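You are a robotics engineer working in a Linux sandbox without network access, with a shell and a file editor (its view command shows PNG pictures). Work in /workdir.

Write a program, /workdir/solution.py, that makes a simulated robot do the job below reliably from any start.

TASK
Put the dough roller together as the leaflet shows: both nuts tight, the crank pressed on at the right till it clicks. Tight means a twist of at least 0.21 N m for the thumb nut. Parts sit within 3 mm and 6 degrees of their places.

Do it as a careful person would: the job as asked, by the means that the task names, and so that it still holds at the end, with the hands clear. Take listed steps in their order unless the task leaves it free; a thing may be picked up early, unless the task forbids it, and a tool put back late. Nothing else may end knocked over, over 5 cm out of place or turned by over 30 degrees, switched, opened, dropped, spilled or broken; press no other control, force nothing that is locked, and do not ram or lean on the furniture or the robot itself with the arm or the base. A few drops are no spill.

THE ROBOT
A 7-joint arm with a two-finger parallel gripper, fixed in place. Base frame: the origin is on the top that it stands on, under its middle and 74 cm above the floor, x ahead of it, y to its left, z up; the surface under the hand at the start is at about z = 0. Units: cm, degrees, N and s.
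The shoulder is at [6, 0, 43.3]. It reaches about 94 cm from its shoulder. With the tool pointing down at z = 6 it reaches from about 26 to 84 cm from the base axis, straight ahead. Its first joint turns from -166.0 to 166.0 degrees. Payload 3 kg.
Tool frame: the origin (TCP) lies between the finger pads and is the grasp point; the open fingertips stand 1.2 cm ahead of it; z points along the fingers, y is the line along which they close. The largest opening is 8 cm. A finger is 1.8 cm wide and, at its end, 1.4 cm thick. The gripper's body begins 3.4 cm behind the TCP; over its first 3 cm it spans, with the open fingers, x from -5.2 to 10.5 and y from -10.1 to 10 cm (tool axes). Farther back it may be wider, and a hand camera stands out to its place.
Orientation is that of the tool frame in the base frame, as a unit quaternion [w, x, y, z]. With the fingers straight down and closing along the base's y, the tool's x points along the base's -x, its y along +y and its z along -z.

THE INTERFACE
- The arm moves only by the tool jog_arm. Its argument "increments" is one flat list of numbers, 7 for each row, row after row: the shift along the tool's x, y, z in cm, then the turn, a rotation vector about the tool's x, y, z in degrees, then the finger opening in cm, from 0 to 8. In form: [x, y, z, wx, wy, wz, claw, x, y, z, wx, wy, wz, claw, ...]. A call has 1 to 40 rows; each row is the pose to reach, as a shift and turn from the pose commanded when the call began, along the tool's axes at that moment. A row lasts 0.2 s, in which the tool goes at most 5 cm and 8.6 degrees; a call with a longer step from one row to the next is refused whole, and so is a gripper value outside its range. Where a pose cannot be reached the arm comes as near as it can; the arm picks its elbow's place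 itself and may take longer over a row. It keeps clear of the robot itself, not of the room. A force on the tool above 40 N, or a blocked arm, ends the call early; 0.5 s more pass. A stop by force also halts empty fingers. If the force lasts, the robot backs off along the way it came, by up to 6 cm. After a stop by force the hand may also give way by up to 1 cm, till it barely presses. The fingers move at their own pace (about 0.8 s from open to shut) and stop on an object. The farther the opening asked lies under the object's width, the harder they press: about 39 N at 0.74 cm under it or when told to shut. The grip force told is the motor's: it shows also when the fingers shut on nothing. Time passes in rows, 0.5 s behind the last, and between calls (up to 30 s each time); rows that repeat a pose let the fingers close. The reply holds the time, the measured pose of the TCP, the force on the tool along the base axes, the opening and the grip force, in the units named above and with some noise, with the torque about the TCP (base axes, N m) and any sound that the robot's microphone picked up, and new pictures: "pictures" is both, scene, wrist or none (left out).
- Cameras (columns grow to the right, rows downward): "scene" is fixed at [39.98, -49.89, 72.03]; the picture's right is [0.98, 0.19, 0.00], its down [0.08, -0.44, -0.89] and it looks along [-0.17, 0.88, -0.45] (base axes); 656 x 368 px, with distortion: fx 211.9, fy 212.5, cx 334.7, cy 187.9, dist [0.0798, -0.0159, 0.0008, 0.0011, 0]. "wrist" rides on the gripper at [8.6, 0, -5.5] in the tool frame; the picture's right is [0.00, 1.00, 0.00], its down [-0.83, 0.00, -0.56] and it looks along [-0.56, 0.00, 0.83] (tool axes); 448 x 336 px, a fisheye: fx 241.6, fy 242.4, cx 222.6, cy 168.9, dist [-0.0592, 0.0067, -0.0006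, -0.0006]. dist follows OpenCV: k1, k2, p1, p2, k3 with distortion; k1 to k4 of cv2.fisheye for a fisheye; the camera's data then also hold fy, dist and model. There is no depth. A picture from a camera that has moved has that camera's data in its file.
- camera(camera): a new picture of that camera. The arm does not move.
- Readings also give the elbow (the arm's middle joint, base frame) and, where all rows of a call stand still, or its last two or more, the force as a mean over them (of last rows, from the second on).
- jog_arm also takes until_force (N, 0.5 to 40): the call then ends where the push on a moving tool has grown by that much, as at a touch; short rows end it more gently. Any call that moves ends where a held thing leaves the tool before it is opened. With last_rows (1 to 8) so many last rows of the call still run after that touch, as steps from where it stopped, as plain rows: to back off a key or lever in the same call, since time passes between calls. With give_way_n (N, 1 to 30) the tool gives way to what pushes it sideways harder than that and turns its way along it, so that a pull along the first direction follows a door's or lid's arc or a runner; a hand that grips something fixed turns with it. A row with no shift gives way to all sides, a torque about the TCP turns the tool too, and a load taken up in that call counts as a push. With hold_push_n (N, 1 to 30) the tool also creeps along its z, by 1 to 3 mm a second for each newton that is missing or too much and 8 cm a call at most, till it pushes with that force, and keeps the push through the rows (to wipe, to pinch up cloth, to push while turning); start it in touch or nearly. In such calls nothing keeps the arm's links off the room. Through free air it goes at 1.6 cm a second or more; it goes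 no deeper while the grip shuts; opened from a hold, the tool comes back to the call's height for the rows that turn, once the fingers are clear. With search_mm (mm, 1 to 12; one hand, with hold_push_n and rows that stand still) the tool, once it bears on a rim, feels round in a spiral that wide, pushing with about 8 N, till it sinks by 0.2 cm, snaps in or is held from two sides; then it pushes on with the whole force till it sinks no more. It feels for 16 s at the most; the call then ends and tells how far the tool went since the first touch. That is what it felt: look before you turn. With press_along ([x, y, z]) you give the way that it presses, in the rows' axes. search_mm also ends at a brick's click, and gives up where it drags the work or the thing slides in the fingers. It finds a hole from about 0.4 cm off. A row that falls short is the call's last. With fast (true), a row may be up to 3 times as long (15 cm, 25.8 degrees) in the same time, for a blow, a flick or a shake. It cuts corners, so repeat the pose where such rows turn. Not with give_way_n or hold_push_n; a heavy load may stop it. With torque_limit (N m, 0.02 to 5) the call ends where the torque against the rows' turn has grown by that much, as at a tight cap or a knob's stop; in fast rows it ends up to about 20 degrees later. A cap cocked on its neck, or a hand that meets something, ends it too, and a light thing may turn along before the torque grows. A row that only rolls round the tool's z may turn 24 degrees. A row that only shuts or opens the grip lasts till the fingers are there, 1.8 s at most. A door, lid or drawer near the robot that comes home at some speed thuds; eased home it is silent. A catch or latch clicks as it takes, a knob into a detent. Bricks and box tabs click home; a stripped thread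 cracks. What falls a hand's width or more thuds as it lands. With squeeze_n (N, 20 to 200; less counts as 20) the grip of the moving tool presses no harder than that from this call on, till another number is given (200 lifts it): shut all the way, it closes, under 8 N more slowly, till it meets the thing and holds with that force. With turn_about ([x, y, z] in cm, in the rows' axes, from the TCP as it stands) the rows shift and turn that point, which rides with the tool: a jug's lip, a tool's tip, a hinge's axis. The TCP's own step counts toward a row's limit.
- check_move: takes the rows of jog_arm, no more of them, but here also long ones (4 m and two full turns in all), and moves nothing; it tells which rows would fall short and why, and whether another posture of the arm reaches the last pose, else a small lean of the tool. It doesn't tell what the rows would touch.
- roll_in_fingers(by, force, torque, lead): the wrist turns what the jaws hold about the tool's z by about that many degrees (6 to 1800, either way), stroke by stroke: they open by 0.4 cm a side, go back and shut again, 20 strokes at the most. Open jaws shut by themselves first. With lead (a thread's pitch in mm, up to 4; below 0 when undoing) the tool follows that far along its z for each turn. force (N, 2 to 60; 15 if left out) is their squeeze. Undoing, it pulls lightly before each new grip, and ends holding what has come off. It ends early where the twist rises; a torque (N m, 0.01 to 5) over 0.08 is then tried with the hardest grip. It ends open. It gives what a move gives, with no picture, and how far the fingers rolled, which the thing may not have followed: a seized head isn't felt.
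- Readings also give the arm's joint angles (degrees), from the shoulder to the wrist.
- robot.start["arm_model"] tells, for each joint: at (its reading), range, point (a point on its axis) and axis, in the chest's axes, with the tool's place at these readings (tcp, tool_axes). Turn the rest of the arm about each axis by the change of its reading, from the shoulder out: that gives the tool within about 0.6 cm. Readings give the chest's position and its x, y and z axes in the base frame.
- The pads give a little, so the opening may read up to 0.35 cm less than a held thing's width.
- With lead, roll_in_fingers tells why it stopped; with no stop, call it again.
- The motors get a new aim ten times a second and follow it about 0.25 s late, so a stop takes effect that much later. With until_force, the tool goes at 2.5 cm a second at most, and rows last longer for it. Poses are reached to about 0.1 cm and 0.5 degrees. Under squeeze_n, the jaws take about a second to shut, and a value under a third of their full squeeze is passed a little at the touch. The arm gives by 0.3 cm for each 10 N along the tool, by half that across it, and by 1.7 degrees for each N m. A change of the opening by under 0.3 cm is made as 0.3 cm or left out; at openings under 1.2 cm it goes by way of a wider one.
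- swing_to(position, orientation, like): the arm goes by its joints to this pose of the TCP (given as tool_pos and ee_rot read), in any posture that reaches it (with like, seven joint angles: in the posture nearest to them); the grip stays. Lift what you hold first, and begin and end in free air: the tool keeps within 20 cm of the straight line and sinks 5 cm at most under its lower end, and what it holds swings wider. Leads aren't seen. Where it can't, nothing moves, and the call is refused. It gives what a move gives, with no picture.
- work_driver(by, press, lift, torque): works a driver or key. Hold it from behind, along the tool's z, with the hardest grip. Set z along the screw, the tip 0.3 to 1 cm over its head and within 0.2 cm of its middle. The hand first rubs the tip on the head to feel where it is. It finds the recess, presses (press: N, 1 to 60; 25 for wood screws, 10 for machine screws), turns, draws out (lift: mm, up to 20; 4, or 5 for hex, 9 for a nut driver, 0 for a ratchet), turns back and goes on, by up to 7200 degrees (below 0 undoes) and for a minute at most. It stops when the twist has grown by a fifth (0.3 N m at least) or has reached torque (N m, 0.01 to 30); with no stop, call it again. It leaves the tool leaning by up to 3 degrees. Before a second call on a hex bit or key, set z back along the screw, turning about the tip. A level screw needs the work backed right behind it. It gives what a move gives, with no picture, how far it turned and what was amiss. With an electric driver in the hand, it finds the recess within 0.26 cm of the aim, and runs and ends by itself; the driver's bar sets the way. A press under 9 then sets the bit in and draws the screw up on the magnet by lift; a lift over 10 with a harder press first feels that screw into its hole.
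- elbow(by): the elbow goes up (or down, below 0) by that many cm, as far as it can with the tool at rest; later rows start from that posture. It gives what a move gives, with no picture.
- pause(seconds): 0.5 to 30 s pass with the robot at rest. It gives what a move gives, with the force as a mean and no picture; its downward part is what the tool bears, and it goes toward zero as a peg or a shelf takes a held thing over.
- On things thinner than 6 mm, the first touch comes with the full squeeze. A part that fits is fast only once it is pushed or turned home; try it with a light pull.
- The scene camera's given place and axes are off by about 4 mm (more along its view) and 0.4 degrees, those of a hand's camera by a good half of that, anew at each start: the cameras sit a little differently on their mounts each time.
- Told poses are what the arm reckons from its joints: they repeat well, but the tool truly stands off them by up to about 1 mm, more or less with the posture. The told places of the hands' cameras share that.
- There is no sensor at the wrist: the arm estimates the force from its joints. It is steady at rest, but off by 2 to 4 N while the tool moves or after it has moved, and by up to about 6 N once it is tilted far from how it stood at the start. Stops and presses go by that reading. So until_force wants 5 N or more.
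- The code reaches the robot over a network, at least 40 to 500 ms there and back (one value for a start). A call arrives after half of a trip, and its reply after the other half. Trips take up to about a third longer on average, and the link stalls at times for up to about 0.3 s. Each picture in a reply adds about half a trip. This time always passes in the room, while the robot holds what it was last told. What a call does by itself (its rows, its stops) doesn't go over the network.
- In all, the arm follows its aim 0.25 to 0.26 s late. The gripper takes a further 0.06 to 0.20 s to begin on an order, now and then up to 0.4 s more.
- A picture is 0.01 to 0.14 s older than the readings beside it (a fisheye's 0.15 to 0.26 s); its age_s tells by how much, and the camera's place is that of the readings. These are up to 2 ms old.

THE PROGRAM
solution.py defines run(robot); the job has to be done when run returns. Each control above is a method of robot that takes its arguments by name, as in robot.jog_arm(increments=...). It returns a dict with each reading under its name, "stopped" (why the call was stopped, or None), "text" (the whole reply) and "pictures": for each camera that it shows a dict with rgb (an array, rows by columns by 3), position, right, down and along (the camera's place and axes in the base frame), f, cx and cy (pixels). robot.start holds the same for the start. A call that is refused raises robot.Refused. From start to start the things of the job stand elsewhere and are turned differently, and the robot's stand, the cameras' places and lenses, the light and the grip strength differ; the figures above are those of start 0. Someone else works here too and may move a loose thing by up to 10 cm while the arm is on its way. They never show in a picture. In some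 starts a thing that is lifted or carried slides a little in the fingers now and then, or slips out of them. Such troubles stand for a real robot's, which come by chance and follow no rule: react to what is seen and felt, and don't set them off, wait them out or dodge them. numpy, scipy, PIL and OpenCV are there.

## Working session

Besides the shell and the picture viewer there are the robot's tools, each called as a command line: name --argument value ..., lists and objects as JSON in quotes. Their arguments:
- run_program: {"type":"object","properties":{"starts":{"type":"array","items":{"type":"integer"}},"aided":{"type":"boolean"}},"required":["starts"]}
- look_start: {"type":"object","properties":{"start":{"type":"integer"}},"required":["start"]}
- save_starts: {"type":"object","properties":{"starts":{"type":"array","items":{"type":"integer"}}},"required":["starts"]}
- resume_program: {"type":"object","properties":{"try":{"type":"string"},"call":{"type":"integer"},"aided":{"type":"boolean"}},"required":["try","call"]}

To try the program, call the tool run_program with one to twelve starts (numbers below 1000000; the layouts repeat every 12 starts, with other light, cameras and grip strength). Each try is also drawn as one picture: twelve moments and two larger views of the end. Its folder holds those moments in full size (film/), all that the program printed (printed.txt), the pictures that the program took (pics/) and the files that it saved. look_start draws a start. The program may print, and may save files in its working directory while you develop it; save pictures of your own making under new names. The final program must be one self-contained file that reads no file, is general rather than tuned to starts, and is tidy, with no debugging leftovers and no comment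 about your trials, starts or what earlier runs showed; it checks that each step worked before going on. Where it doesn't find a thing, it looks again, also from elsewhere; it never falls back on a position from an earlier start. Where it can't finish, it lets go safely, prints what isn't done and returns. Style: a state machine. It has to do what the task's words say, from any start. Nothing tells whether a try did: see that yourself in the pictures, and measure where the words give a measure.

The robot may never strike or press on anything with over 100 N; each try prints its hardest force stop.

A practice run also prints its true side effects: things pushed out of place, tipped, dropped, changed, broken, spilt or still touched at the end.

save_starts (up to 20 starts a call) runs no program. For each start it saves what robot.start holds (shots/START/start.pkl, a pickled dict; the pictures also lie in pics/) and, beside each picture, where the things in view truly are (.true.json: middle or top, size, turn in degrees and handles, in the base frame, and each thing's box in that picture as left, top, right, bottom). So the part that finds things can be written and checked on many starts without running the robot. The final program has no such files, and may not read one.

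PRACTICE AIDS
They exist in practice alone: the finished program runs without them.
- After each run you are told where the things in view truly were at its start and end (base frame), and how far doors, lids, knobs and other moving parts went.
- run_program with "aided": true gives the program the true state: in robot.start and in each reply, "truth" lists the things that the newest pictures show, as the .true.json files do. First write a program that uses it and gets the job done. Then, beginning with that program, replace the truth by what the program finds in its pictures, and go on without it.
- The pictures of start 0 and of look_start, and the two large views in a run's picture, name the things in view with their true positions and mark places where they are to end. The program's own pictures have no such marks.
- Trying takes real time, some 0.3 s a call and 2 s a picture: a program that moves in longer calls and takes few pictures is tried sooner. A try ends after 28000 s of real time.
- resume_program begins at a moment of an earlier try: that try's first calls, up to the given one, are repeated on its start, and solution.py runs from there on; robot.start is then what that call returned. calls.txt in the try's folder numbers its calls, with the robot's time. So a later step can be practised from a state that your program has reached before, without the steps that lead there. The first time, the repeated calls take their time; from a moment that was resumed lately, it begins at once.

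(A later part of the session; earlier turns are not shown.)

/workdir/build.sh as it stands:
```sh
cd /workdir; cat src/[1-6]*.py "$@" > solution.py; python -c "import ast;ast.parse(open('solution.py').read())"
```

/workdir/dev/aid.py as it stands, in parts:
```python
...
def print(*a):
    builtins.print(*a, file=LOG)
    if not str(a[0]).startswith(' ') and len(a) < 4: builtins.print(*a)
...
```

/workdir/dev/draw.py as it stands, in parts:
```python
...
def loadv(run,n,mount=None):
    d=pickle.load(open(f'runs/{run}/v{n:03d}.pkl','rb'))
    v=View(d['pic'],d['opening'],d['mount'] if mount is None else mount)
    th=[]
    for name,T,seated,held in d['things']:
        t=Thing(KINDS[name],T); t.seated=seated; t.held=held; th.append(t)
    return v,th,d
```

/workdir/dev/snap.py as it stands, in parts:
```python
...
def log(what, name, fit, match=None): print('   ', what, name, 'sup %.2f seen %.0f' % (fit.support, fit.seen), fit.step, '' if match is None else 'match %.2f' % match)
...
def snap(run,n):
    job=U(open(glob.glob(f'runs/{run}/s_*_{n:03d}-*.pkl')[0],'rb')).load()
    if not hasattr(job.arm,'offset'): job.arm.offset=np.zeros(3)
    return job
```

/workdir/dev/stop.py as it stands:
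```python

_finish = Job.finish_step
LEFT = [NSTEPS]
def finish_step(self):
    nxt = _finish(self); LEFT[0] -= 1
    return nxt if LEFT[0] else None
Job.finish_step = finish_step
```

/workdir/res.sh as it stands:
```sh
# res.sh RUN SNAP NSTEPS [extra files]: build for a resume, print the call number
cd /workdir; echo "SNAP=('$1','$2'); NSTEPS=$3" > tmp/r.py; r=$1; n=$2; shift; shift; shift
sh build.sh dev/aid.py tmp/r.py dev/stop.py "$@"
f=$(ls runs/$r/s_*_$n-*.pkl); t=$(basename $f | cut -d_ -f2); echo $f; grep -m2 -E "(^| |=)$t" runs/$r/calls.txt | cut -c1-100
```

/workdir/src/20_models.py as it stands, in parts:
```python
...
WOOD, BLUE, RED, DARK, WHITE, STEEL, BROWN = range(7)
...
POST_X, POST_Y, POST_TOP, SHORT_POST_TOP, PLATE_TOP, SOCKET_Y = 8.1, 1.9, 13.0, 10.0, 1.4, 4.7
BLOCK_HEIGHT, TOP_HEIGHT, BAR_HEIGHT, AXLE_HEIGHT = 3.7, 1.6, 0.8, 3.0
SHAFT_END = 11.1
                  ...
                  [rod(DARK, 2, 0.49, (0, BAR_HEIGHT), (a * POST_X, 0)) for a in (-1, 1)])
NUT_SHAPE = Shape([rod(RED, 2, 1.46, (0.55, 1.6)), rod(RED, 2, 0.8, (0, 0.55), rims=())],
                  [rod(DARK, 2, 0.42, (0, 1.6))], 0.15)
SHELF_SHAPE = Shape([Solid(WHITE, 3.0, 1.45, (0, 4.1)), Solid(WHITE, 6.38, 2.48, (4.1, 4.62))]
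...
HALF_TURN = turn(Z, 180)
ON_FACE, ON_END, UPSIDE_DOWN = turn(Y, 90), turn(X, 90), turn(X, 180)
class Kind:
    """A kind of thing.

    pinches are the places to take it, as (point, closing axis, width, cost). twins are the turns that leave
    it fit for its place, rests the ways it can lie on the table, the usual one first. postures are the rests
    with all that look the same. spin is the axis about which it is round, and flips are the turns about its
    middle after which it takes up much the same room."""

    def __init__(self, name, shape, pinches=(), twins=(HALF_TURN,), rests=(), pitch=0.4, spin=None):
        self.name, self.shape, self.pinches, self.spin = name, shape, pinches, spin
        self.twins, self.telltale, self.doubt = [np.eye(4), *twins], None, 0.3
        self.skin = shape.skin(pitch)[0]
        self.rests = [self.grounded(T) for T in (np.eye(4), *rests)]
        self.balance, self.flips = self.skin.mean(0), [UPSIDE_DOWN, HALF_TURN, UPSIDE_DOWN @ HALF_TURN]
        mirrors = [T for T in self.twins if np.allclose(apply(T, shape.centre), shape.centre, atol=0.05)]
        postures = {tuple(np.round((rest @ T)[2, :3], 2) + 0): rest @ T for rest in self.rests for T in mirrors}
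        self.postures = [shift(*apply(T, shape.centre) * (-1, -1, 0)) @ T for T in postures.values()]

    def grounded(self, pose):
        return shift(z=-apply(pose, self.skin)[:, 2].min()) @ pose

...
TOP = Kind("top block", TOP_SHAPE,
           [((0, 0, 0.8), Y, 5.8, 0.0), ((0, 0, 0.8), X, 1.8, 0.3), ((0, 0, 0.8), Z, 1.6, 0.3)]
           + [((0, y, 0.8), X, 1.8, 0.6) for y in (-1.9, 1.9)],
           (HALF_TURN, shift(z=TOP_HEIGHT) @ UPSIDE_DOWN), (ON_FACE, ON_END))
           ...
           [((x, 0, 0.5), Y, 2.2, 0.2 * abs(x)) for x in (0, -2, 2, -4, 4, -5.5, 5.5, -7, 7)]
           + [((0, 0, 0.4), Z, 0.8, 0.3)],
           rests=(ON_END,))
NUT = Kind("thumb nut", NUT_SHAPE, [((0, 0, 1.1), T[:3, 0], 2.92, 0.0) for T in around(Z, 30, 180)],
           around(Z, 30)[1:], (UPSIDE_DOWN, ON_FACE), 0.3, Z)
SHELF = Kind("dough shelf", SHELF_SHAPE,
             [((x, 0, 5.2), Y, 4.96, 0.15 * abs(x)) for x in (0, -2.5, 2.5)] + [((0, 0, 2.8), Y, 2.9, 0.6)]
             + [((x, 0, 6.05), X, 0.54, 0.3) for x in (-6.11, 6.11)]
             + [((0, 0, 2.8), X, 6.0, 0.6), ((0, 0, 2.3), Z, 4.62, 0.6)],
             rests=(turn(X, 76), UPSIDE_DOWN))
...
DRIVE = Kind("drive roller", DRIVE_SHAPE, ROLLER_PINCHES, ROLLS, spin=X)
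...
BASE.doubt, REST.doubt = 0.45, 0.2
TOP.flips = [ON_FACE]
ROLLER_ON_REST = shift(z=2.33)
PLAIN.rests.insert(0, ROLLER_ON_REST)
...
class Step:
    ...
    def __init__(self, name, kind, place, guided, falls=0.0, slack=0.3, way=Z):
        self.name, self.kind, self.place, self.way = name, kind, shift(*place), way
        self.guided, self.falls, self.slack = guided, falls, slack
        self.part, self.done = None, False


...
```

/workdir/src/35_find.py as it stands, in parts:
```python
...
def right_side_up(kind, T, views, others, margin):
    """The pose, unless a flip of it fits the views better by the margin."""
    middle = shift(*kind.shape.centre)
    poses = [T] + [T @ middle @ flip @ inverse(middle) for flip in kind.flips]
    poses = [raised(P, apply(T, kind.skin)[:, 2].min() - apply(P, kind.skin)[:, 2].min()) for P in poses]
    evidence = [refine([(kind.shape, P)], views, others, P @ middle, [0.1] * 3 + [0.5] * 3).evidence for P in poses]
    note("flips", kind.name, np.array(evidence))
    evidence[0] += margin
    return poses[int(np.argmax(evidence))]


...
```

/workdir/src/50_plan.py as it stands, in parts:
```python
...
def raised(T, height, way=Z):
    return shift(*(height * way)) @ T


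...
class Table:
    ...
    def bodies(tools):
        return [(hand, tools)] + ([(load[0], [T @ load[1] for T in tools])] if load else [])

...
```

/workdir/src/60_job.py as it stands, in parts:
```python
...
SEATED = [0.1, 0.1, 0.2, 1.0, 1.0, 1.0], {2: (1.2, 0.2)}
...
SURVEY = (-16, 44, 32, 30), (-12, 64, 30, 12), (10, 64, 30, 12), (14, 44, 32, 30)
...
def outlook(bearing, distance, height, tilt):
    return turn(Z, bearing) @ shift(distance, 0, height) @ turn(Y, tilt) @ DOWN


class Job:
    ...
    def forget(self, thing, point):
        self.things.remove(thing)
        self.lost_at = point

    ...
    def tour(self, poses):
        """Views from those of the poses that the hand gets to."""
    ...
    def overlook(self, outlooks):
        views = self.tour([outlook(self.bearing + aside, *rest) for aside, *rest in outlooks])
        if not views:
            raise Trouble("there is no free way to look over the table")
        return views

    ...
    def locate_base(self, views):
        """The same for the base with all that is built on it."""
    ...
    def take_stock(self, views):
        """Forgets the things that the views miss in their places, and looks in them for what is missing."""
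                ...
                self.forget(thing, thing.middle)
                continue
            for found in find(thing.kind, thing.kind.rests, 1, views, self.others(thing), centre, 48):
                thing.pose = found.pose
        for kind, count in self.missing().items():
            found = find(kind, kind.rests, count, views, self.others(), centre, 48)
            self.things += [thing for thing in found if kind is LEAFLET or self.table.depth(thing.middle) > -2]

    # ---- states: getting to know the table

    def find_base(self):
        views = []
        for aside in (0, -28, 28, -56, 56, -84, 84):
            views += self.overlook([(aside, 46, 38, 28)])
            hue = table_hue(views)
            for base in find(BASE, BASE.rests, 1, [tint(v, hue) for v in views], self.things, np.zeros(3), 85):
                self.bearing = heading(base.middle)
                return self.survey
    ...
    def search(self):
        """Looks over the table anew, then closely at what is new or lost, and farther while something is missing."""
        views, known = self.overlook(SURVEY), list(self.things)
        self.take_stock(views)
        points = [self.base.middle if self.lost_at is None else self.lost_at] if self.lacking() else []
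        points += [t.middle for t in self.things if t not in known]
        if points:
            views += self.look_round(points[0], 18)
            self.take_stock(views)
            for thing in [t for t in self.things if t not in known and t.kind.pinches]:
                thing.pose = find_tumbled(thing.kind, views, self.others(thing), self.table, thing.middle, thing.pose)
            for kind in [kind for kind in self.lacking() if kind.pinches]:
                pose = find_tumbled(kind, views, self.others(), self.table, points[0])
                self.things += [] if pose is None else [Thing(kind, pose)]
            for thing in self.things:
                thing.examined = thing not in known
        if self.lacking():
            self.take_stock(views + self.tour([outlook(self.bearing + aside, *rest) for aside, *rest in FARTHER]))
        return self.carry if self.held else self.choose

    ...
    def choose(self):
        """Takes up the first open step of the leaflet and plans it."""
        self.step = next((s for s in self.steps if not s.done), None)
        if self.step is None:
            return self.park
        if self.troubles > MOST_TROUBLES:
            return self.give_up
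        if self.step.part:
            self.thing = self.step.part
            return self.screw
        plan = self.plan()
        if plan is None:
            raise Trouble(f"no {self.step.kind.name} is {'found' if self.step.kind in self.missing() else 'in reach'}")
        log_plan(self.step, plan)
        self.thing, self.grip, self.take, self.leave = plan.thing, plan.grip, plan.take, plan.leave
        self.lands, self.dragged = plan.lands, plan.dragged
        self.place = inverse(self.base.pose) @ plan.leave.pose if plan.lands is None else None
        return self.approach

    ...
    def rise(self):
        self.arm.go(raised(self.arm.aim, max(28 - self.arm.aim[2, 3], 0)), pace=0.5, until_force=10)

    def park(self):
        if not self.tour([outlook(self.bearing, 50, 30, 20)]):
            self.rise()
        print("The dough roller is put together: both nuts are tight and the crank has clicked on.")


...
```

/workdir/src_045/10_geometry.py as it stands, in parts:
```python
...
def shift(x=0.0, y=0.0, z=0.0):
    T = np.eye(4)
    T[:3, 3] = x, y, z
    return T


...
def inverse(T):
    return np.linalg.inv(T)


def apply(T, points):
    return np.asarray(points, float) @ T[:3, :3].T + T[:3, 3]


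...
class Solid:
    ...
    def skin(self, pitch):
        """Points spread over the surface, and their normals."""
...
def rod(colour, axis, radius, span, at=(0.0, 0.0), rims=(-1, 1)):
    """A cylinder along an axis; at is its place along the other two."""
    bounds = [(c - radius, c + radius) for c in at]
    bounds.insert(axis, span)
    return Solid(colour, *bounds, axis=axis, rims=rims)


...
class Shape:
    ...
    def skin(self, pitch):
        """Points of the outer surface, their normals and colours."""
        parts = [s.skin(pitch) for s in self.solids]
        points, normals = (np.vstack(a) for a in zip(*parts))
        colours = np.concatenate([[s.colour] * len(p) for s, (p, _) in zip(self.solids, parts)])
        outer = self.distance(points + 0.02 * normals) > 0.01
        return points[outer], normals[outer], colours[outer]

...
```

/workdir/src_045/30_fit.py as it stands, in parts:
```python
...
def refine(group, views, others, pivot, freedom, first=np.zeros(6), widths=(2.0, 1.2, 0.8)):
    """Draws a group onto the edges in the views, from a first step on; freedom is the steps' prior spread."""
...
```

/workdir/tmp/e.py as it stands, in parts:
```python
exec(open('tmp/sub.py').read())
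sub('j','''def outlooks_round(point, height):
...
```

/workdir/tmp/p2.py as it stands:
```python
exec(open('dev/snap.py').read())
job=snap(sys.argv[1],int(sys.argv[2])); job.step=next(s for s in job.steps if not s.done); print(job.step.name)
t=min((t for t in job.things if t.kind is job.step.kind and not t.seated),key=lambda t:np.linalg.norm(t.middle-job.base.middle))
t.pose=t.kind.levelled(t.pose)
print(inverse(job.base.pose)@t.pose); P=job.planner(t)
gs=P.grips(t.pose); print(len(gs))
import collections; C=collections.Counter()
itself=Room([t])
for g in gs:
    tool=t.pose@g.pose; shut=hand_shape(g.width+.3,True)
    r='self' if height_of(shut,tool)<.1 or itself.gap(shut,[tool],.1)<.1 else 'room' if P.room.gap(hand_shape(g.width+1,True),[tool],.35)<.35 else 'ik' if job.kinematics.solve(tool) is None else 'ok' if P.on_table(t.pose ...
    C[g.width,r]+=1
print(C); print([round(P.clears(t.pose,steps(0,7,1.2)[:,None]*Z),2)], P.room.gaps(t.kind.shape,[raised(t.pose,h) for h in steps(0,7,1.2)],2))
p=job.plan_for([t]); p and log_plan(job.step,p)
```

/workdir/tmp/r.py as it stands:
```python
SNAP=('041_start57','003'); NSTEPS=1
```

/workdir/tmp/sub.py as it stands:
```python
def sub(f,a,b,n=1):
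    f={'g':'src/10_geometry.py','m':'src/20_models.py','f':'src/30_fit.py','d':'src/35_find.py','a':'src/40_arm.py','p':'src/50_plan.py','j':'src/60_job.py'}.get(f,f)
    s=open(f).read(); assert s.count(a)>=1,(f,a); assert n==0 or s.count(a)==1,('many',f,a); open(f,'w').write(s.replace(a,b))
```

```bash
cd /workdir && python - <<'E'
exec(open('tmp/sub.py').read())
sub('m','''    with all that look the same. spin is the axis about which it is round, and flips are the turns about its
    middle after which it takes up much the same room."""
''','''    with all that look the same. spin is the axis about which it is round, and flips are the turns after which
    only small marks tell the difference."""
''')
sub('m','''        self.balance, self.flips = self.skin.mean(0), [UPSIDE_DOWN, HALF_TURN, UPSIDE_DOWN @ HALF_TURN]
''','''        self.balance, self.flips = self.skin.mean(0), []
''')
sub('m','''TOP.flips = [ON_FACE]
''','''BLOCK.flips, NUT.flips = [shift(z=BLOCK_HEIGHT) @ UPSIDE_DOWN], [shift(z=NUT_HEIGHT) @ UPSIDE_DOWN]
TOP.flips, DRIVE.flips = [shift(z=TOP_HEIGHT / 2) @ ON_FACE @ shift(z=-TOP_HEIGHT / 2)], [HALF_TURN]
''')
sub('m','BLOCK_HEIGHT, TOP_HEIGHT, BAR_HEIGHT, AXLE_HEIGHT = 3.7, 1.6, 0.8, 3.0','BLOCK_HEIGHT, TOP_HEIGHT, BAR_HEIGHT, NUT_HEIGHT, AXLE_HEIGHT = 3.7, 1.6, 0.8, 1.6, 3.0')
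sub('m','rod(RED, 2, 1.46, (0.55, 1.6))','rod(RED, 2, 1.46, (0.55, NUT_HEIGHT))')
sub('m','[rod(DARK, 2, 0.42, (0, 1.6))], 0.15)','[rod(DARK, 2, 0.42, (0, NUT_HEIGHT))], 0.15)')
sub('m','''           + [((0, 0, 0.4), Z, 0.8, 0.3)],
           rests=(ON_END,))''','''           + [((0, 0, 0.4), Z, 0.8, 0.3)],
           (HALF_TURN, shift(z=BAR_HEIGHT) @ UPSIDE_DOWN, shift(z=BAR_HEIGHT) @ UPSIDE_DOWN @ HALF_TURN), (ON_END,))''')
sub('d','''    middle = shift(*kind.shape.centre)
    poses = [T] + [T @ middle @ flip @ inverse(middle) for flip in kind.flips]
    poses = [raised(P, apply(T, kind.skin)[:, 2].min() - apply(P, kind.skin)[:, 2].min()) for P in poses]
    evidence = [refine([(kind.shape, P)], views, others, P @ middle, [0.1] * 3 + [0.5] * 3).evidence for P in poses]
''','''    if not kind.flips:
        return T
    poses = [T] + [raised(kind.grounded(T @ flip), apply(T, kind.skin)[:, 2].min()) for flip in kind.flips]
    pivot = shift(*apply(T, kind.shape.centre))
    evidence = [refine([(kind.shape, P)], views, others, pivot, [0.1] * 3 + [0.5] * 3).evidence for P in poses]
''')
E
python tmp/p2.py 046_start77 110 | tail -1
cat > tmp/t.py <<'E'
exec(open('dev/snap.py').read())
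import re
for run in sys.argv[1:]:
    L=open(f'runs/{run}/log.txt').read().splitlines(); n=0
    for i,l in enumerate(L):
        if l.startswith('Trouble'):
            ks=[int(m.group(1)) for m in (re.match(r'    look (\d+)',x) for x in L[i+1:i+8]) if m][:4]
            if len(ks)<4 or ks[3]-ks[0]!=3: continue
            data=[loadv(run,k) for k in ks]; vs=[d[0] for d in data]; th=data[-1][1]; info=data[-1][2]['things']
            sh=[t for t,e in zip(th,info) if t.kind is SHELF and e[2]]
            if not sh: continue
            n+=1
            if n>3: break
            out=[]
            for t in sh:
                f=refine([t.body],vs,[o.body for o in th if o is not t],t.pose,[0.1,0.1,0.2,1,1,1])
                out.append('%.2f/%.2f/%.0f %.2f %.1f'%(f.merit,f.support,f.seen,np.abs(f.step[:3]).max(),np.abs(f.step[3:]).max()))
            print(run,ks[0],out)
E
python tmp/t.py 046_start7{0,1,2,3,4,5,6,7,9} 046_start8{0,1} 045_start6{0,1,6,7,8}
```

```text
tie bar fin r71 w 2.2 [-0.18  0.   -0.33] lean 30 cam-1 short 0.0 out [0. 0. 7.] cost 1.5 0.0 0.5
046_start70 42 ['0.67/0.68/284 0.09 0.3', '0.31/0.34/296 0.07 0.5']
046_start70 57 ['0.72/0.74/283 0.05 0.4', '0.33/0.36/290 0.07 0.9']
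046_start70 66 ['0.70/0.70/285 0.05 0.4', '0.32/0.35/288 0.06 0.6']
046_start71 33 ['0.65/0.65/271 0.13 0.1', '0.70/0.71/271 0.11 0.3']
046_start71 60 ['0.62/0.61/276 0.18 0.4', '0.23/0.24/275 0.27 0.6']
046_start71 69 ['0.60/0.59/271 0.20 0.1', '0.24/0.25/281 0.24 0.6']
046_start72 50 ['0.71/0.71/297 0.07 0.4', '0.73/0.75/290 0.11 0.2']
046_start73 34 ['0.70/0.72/326 0.04 0.8', '0.65/0.67/291 0.05 0.2']
046_start73 54 ['0.72/0.74/323 0.10 0.7', '0.64/0.66/291 0.10 1.1']
046_start73 73 ['0.74/0.75/273 0.03 0.7', '0.69/0.69/257 0.03 1.1']
046_start74 38 ['0.65/0.68/305 0.13 1.2', '0.70/0.71/332 0.16 0.2']
046_start74 91 ['0.74/0.76/273 0.07 0.8', '0.73/0.79/210 0.09 0.7']
046_start75 49 ['0.70/0.71/253 0.08 0.6', '0.80/0.81/242 0.10 0.5']
046_start75 64 ['0.71/0.72/248 0.06 0.9', '0.76/0.78/244 0.11 0.6']
046_start75 87 ['0.72/0.74/251 0.06 0.6', '0.79/0.81/238 0.09 0.6']
046_start76 29 ['0.67/0.69/297 0.02 0.4']
046_start76 60 ['0.73/0.74/246 0.10 0.7', '0.73/0.74/278 0.08 0.3']
046_start76 74 ['0.72/0.73/253 0.03 0.5', '0.73/0.75/277 0.05 0.2']
046_start77 46 ['0.74/0.74/316 0.13 0.4', '0.66/0.66/315 0.18 0.1']
046_start77 69 ['0.74/0.75/267 0.12 0.5', '0.78/0.79/304 0.05 0.2']
046_start77 78 ['0.73/0.74/259 0.04 0.3', '0.77/0.78/272 0.04 0.6']
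046_start79 52 ['0.73/0.74/313 0.07 0.2']
046_start79 71 ['0.72/0.73/313 0.14 0.3', '0.70/0.70/279 0.16 0.4']
046_start79 90 ['0.26/0.26/349 0.08 1.3', '0.69/0.68/272 0.25 0.6']
046_start80 90 ['0.63/0.67/267 0.09 0.4', '0.65/0.66/268 0.10 0.7']
046_start80 103 ['0.61/0.65/271 0.08 0.3', '0.62/0.63/260 0.06 0.5']
046_start81 41 ['0.66/0.65/314 0.11 0.5', '0.75/0.78/303 0.11 0.3']
045_start60 72 ['0.70/0.75/198 0.15 0.7', '0.64/0.64/302 0.13 1.1']
045_start61 29 ['0.70/0.70/301 0.06 0.2']
045_start61 91 ['0.73/0.79/237 0.05 0.4', '0.68/0.69/259 0.05 0.1']
045_start66 56 ['0.73/0.77/262 0.08 0.3', '0.73/0.74/231 0.11 0.9']
045_start67 33 ['0.67/0.67/280 0.06 0.3', '0.71/0.72/314 0.09 0.3']
045_start68 79 ['0.60/0.63/271 0.06 0.1', '0.61/0.62/257 0.10 0.6']
```

```bash
cd /workdir && python - <<'E'
exec(open('tmp/sub.py').read())
sub('j','''    # ---- states: getting to know the table
''','''    def check_shelves(self, views):
        """The shelves stand loose in their sockets: the step of one that has been knocked out is open again."""
        for step in self.steps:
            if step.kind is SHELF and step.done and step.repeats < 2:
                shelf = step.part
                fit = refine([shelf.body], views, self.bodies(shelf), shelf.pose, SEATED[0])
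                log("shelf", step.name, fit, fit.merit)
                if fit.seen > 100 and fit.merit < 0.45:
                    print(f"The {step.name} has left its place.")
                    self.forget(shelf, shelf.middle)
                    step.part, step.done, step.repeats = None, False, step.repeats + 1

    # ---- states: getting to know the table
''')
sub('j','''        self.take_stock(views)
        points = [self.base.middle''','''        self.take_stock(views)
        if not self.held:
            self.check_shelves(views)
        points = [self.base.middle''')
sub('j','''        if self.step is None:
            return self.park
''','''        if self.step is None:
            return self.inspect
''')
sub('j','''    def park(self):
        if not self.tour([outlook(self.bearing, 50, 30, 20)]):
            self.rise()
        print("The dough roller is put together: both nuts are tight and the crank has clicked on.")
''','''    def inspect(self):
        """A last look over the whole, which leaves the hand well clear of it."""
        views = self.overlook(SURVEY)
        if self.locate_base(views):
            self.check_shelves(views)
        if not all(step.done for step in self.steps):
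            return self.search
        print("The dough roller is put together: both nuts are tight and the crank has clicked on.")
''')
sub('m','self.part, self.done = None, False','self.part, self.done, self.repeats = None, False, 0')
E
cat > tmp/x.py <<'E'
def PATCH(job):
    for s in job.steps: s.repeats = 0
    job.dragged = False
E
ls runs/046_start71 | grep "^s_" | sort -t_ -k3 | grep -B1 -m2 search;  ls runs/046_start70 | grep "^s_" | sort -t_ -k3 | grep -B1 -m1 search; grep -A40 "DROPPED drive" runs/046_start71/log.txt | grep -v "locate\|base " | cut -c1-120 | head -20
```

```text
s_324.1_052-recover.pkl
s_327.8_053-search.pkl
--
s_575.5_086-recover.pkl
s_579.2_087-search.pkl
s_460.2_070-recover.pkl
s_464.3_071-search.pkl
DROPPED drive roller f 0.76 [47.56  7.97 19.24] x
Trouble in 'carry': test drop
    look 60 t=584
    look 61 t=588
    look 62 t=591
    look 63 t=594
    look 64 t=602
    look 65 t=606
    look 66 t=612
    look 67 t=621
    look 68 t=630
    tumbled match 0.24 sup 0.39 merit 0.39 ev -68.9 True [46.66 21.43  1.79] [-0.02 -0.52 -0.86]
    tumbled match 0.24 sup 0.39 merit 0.40 ev -65.5 True [46.66 21.4   1.83] [-0.03  0.99 -0.16]
    tumbled match 0.52 sup 0.32 merit 0.31 ev -118.0 True [46.54 22.32  1.88] [ 0.04 -0.21 -0.98]
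    tumbled match 0.54 sup 0.28 merit 0.27 ev -150.0 True [46.76 21.34  4.44] [-0.32 -0.55  0.77]
    tumbled match 0.50 sup 0.35 merit 0.35 ev -99.8 True [46.66 21.47  2.78] [0.01 0.68 0.74]
    tumbled match 0.15 sup 0.36 merit 0.37 ev -86.2 True [46.71 21.21  2.09] [-0.01 -0.83  0.56]
    tumbled match 0.50 sup 0.34 merit 0.35 ev -100.4 True [46.66 21.47  2.78] [0.01 0.68 0.74]
    tumbled match 0.50 sup 0.34 merit 0.35 ev -101.7 True [46.66 21.47  2.78] [ 0.01 -0.68 -0.74]
    tumbled match 0.36 sup 0.31 merit 0.30 ev -134.5 True [46.66 21.47  2.78] [-0.01 -0.68  0.74]
```

```bash
cd /workdir && sh res.sh 046_start71 087 2 tmp/x.py
```

```text
runs/046_start71/s_579.2_087-search.pkl
261 579.2 s jog_arm
```

resume_program --try "046_start71" --call 261

```text
start 71: the program ran to its end; ended at 851 s after 155 calls; force stops 0; side effects: none; picture: runs/047_start71/film.png
truly, at the start (base frame, cm): roller base middle [51.8, 2.2, 6.5], turned 9.0 degrees; bearing block middle [38.3, -3.7, 1.9], turned 4.0 degrees; bearing block middle [32.4, -7.4, 1.9], turned -28.0 degrees; bearing block middle [68.1, -0.1, 1.9], turned 13.0 degrees; bearing block middle [74.7, -0.4, 1.9], turned 32.0 degrees; plain roller middle [28.4, 7.3, 2.3], turned 93.0 degrees; drive roller middle [29.0, 15.6, 2.3], turned -87.0 degrees; dough shelf middle [43.7, -13.8, 3.1], turned -29.0 degrees; top block middle [70.8, 8.5, 0.8], turned -25.0 degrees; dough shelf middle [69.7, -11.5, 3.1], turned -5.0 degrees; top block middle [81.3, -1.0, 0.8], turned 33.0 degrees; tie bar middle [85.1, 17.7, 0.4], turned -15.0 degrees; thumb nut middle [82.4, 8.1, 0.8], turned 35.0 degrees; thumb nut middle [88.8, -2.0, 0.8], turned -25.0 degrees; roller crank middle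 [85.2, -11.5, 1.1], turned 97.0 degrees; roller leaflet middle [49.9, 32.2, 13.3], turned 2.0 degrees
truly, at the end (base frame, cm): roller base middle [51.8, 2.2, 6.5], turned 9.0 degrees; bearing block middle [59.9, 3.4, 7.0], turned 9.0 degrees; bearing block middle [43.8, 1.0, 7.0], turned 9.0 degrees; bearing block middle [43.9, 1.0, 3.3], turned 9.0 degrees; plain roller middle [51.9, 2.3, 4.4], turned 99.0 degrees; drive roller middle [46.8, 21.2, 1.7], turned 92.0 degrees; dough shelf middle [51.1, 6.9, 4.5], turned -171.0 degrees; top block middle [70.8, 8.5, 0.8], turned -25.0 degrees; dough shelf middle [52.6, -2.4, 4.5], turned -171.0 degrees; top block middle [81.9, -1.5, 0.8], turned 27.0 degrees; tie bar middle [85.1, 17.7, 0.4], turned -15.0 degrees; thumb nut middle [82.5, 8.1, 0.8], turned 33.0 degrees; thumb nut middle [88.8, -2.0, 0.8], turned -25.0 degrees; roller crank middle [85.2, -11.5, 1.1], turned 97.0 degrees; roller leaflet middle [49.9, 32.3, 13.3], turned 2.0 degrees; roller rest middle [28.2, 11.5, 0.8], turned 3.0 degrees
resuming /workdir/runs/046_start71/s_579.2_087-search.pkl
The rear shelf has left its place.
Trouble in 'choose': no drive roller is in reach
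Trouble in 'choose': no drive roller is in reach
Trouble in 'choose': no drive roller is in reach
Trouble in 'choose': no drive roller is in reach
Trouble in 'choose': no drive roller is in reach
Trouble in 'choose': no drive roller is in reach
Trouble in 'choose': no drive roller is in reach
Trouble in 'choose': no drive roller is in reach
Trouble in 'choose': no drive roller is in reach
Not done: drive roller, right top block, left top block, tie bar, right thumb nut, left thumb nut, crank
```

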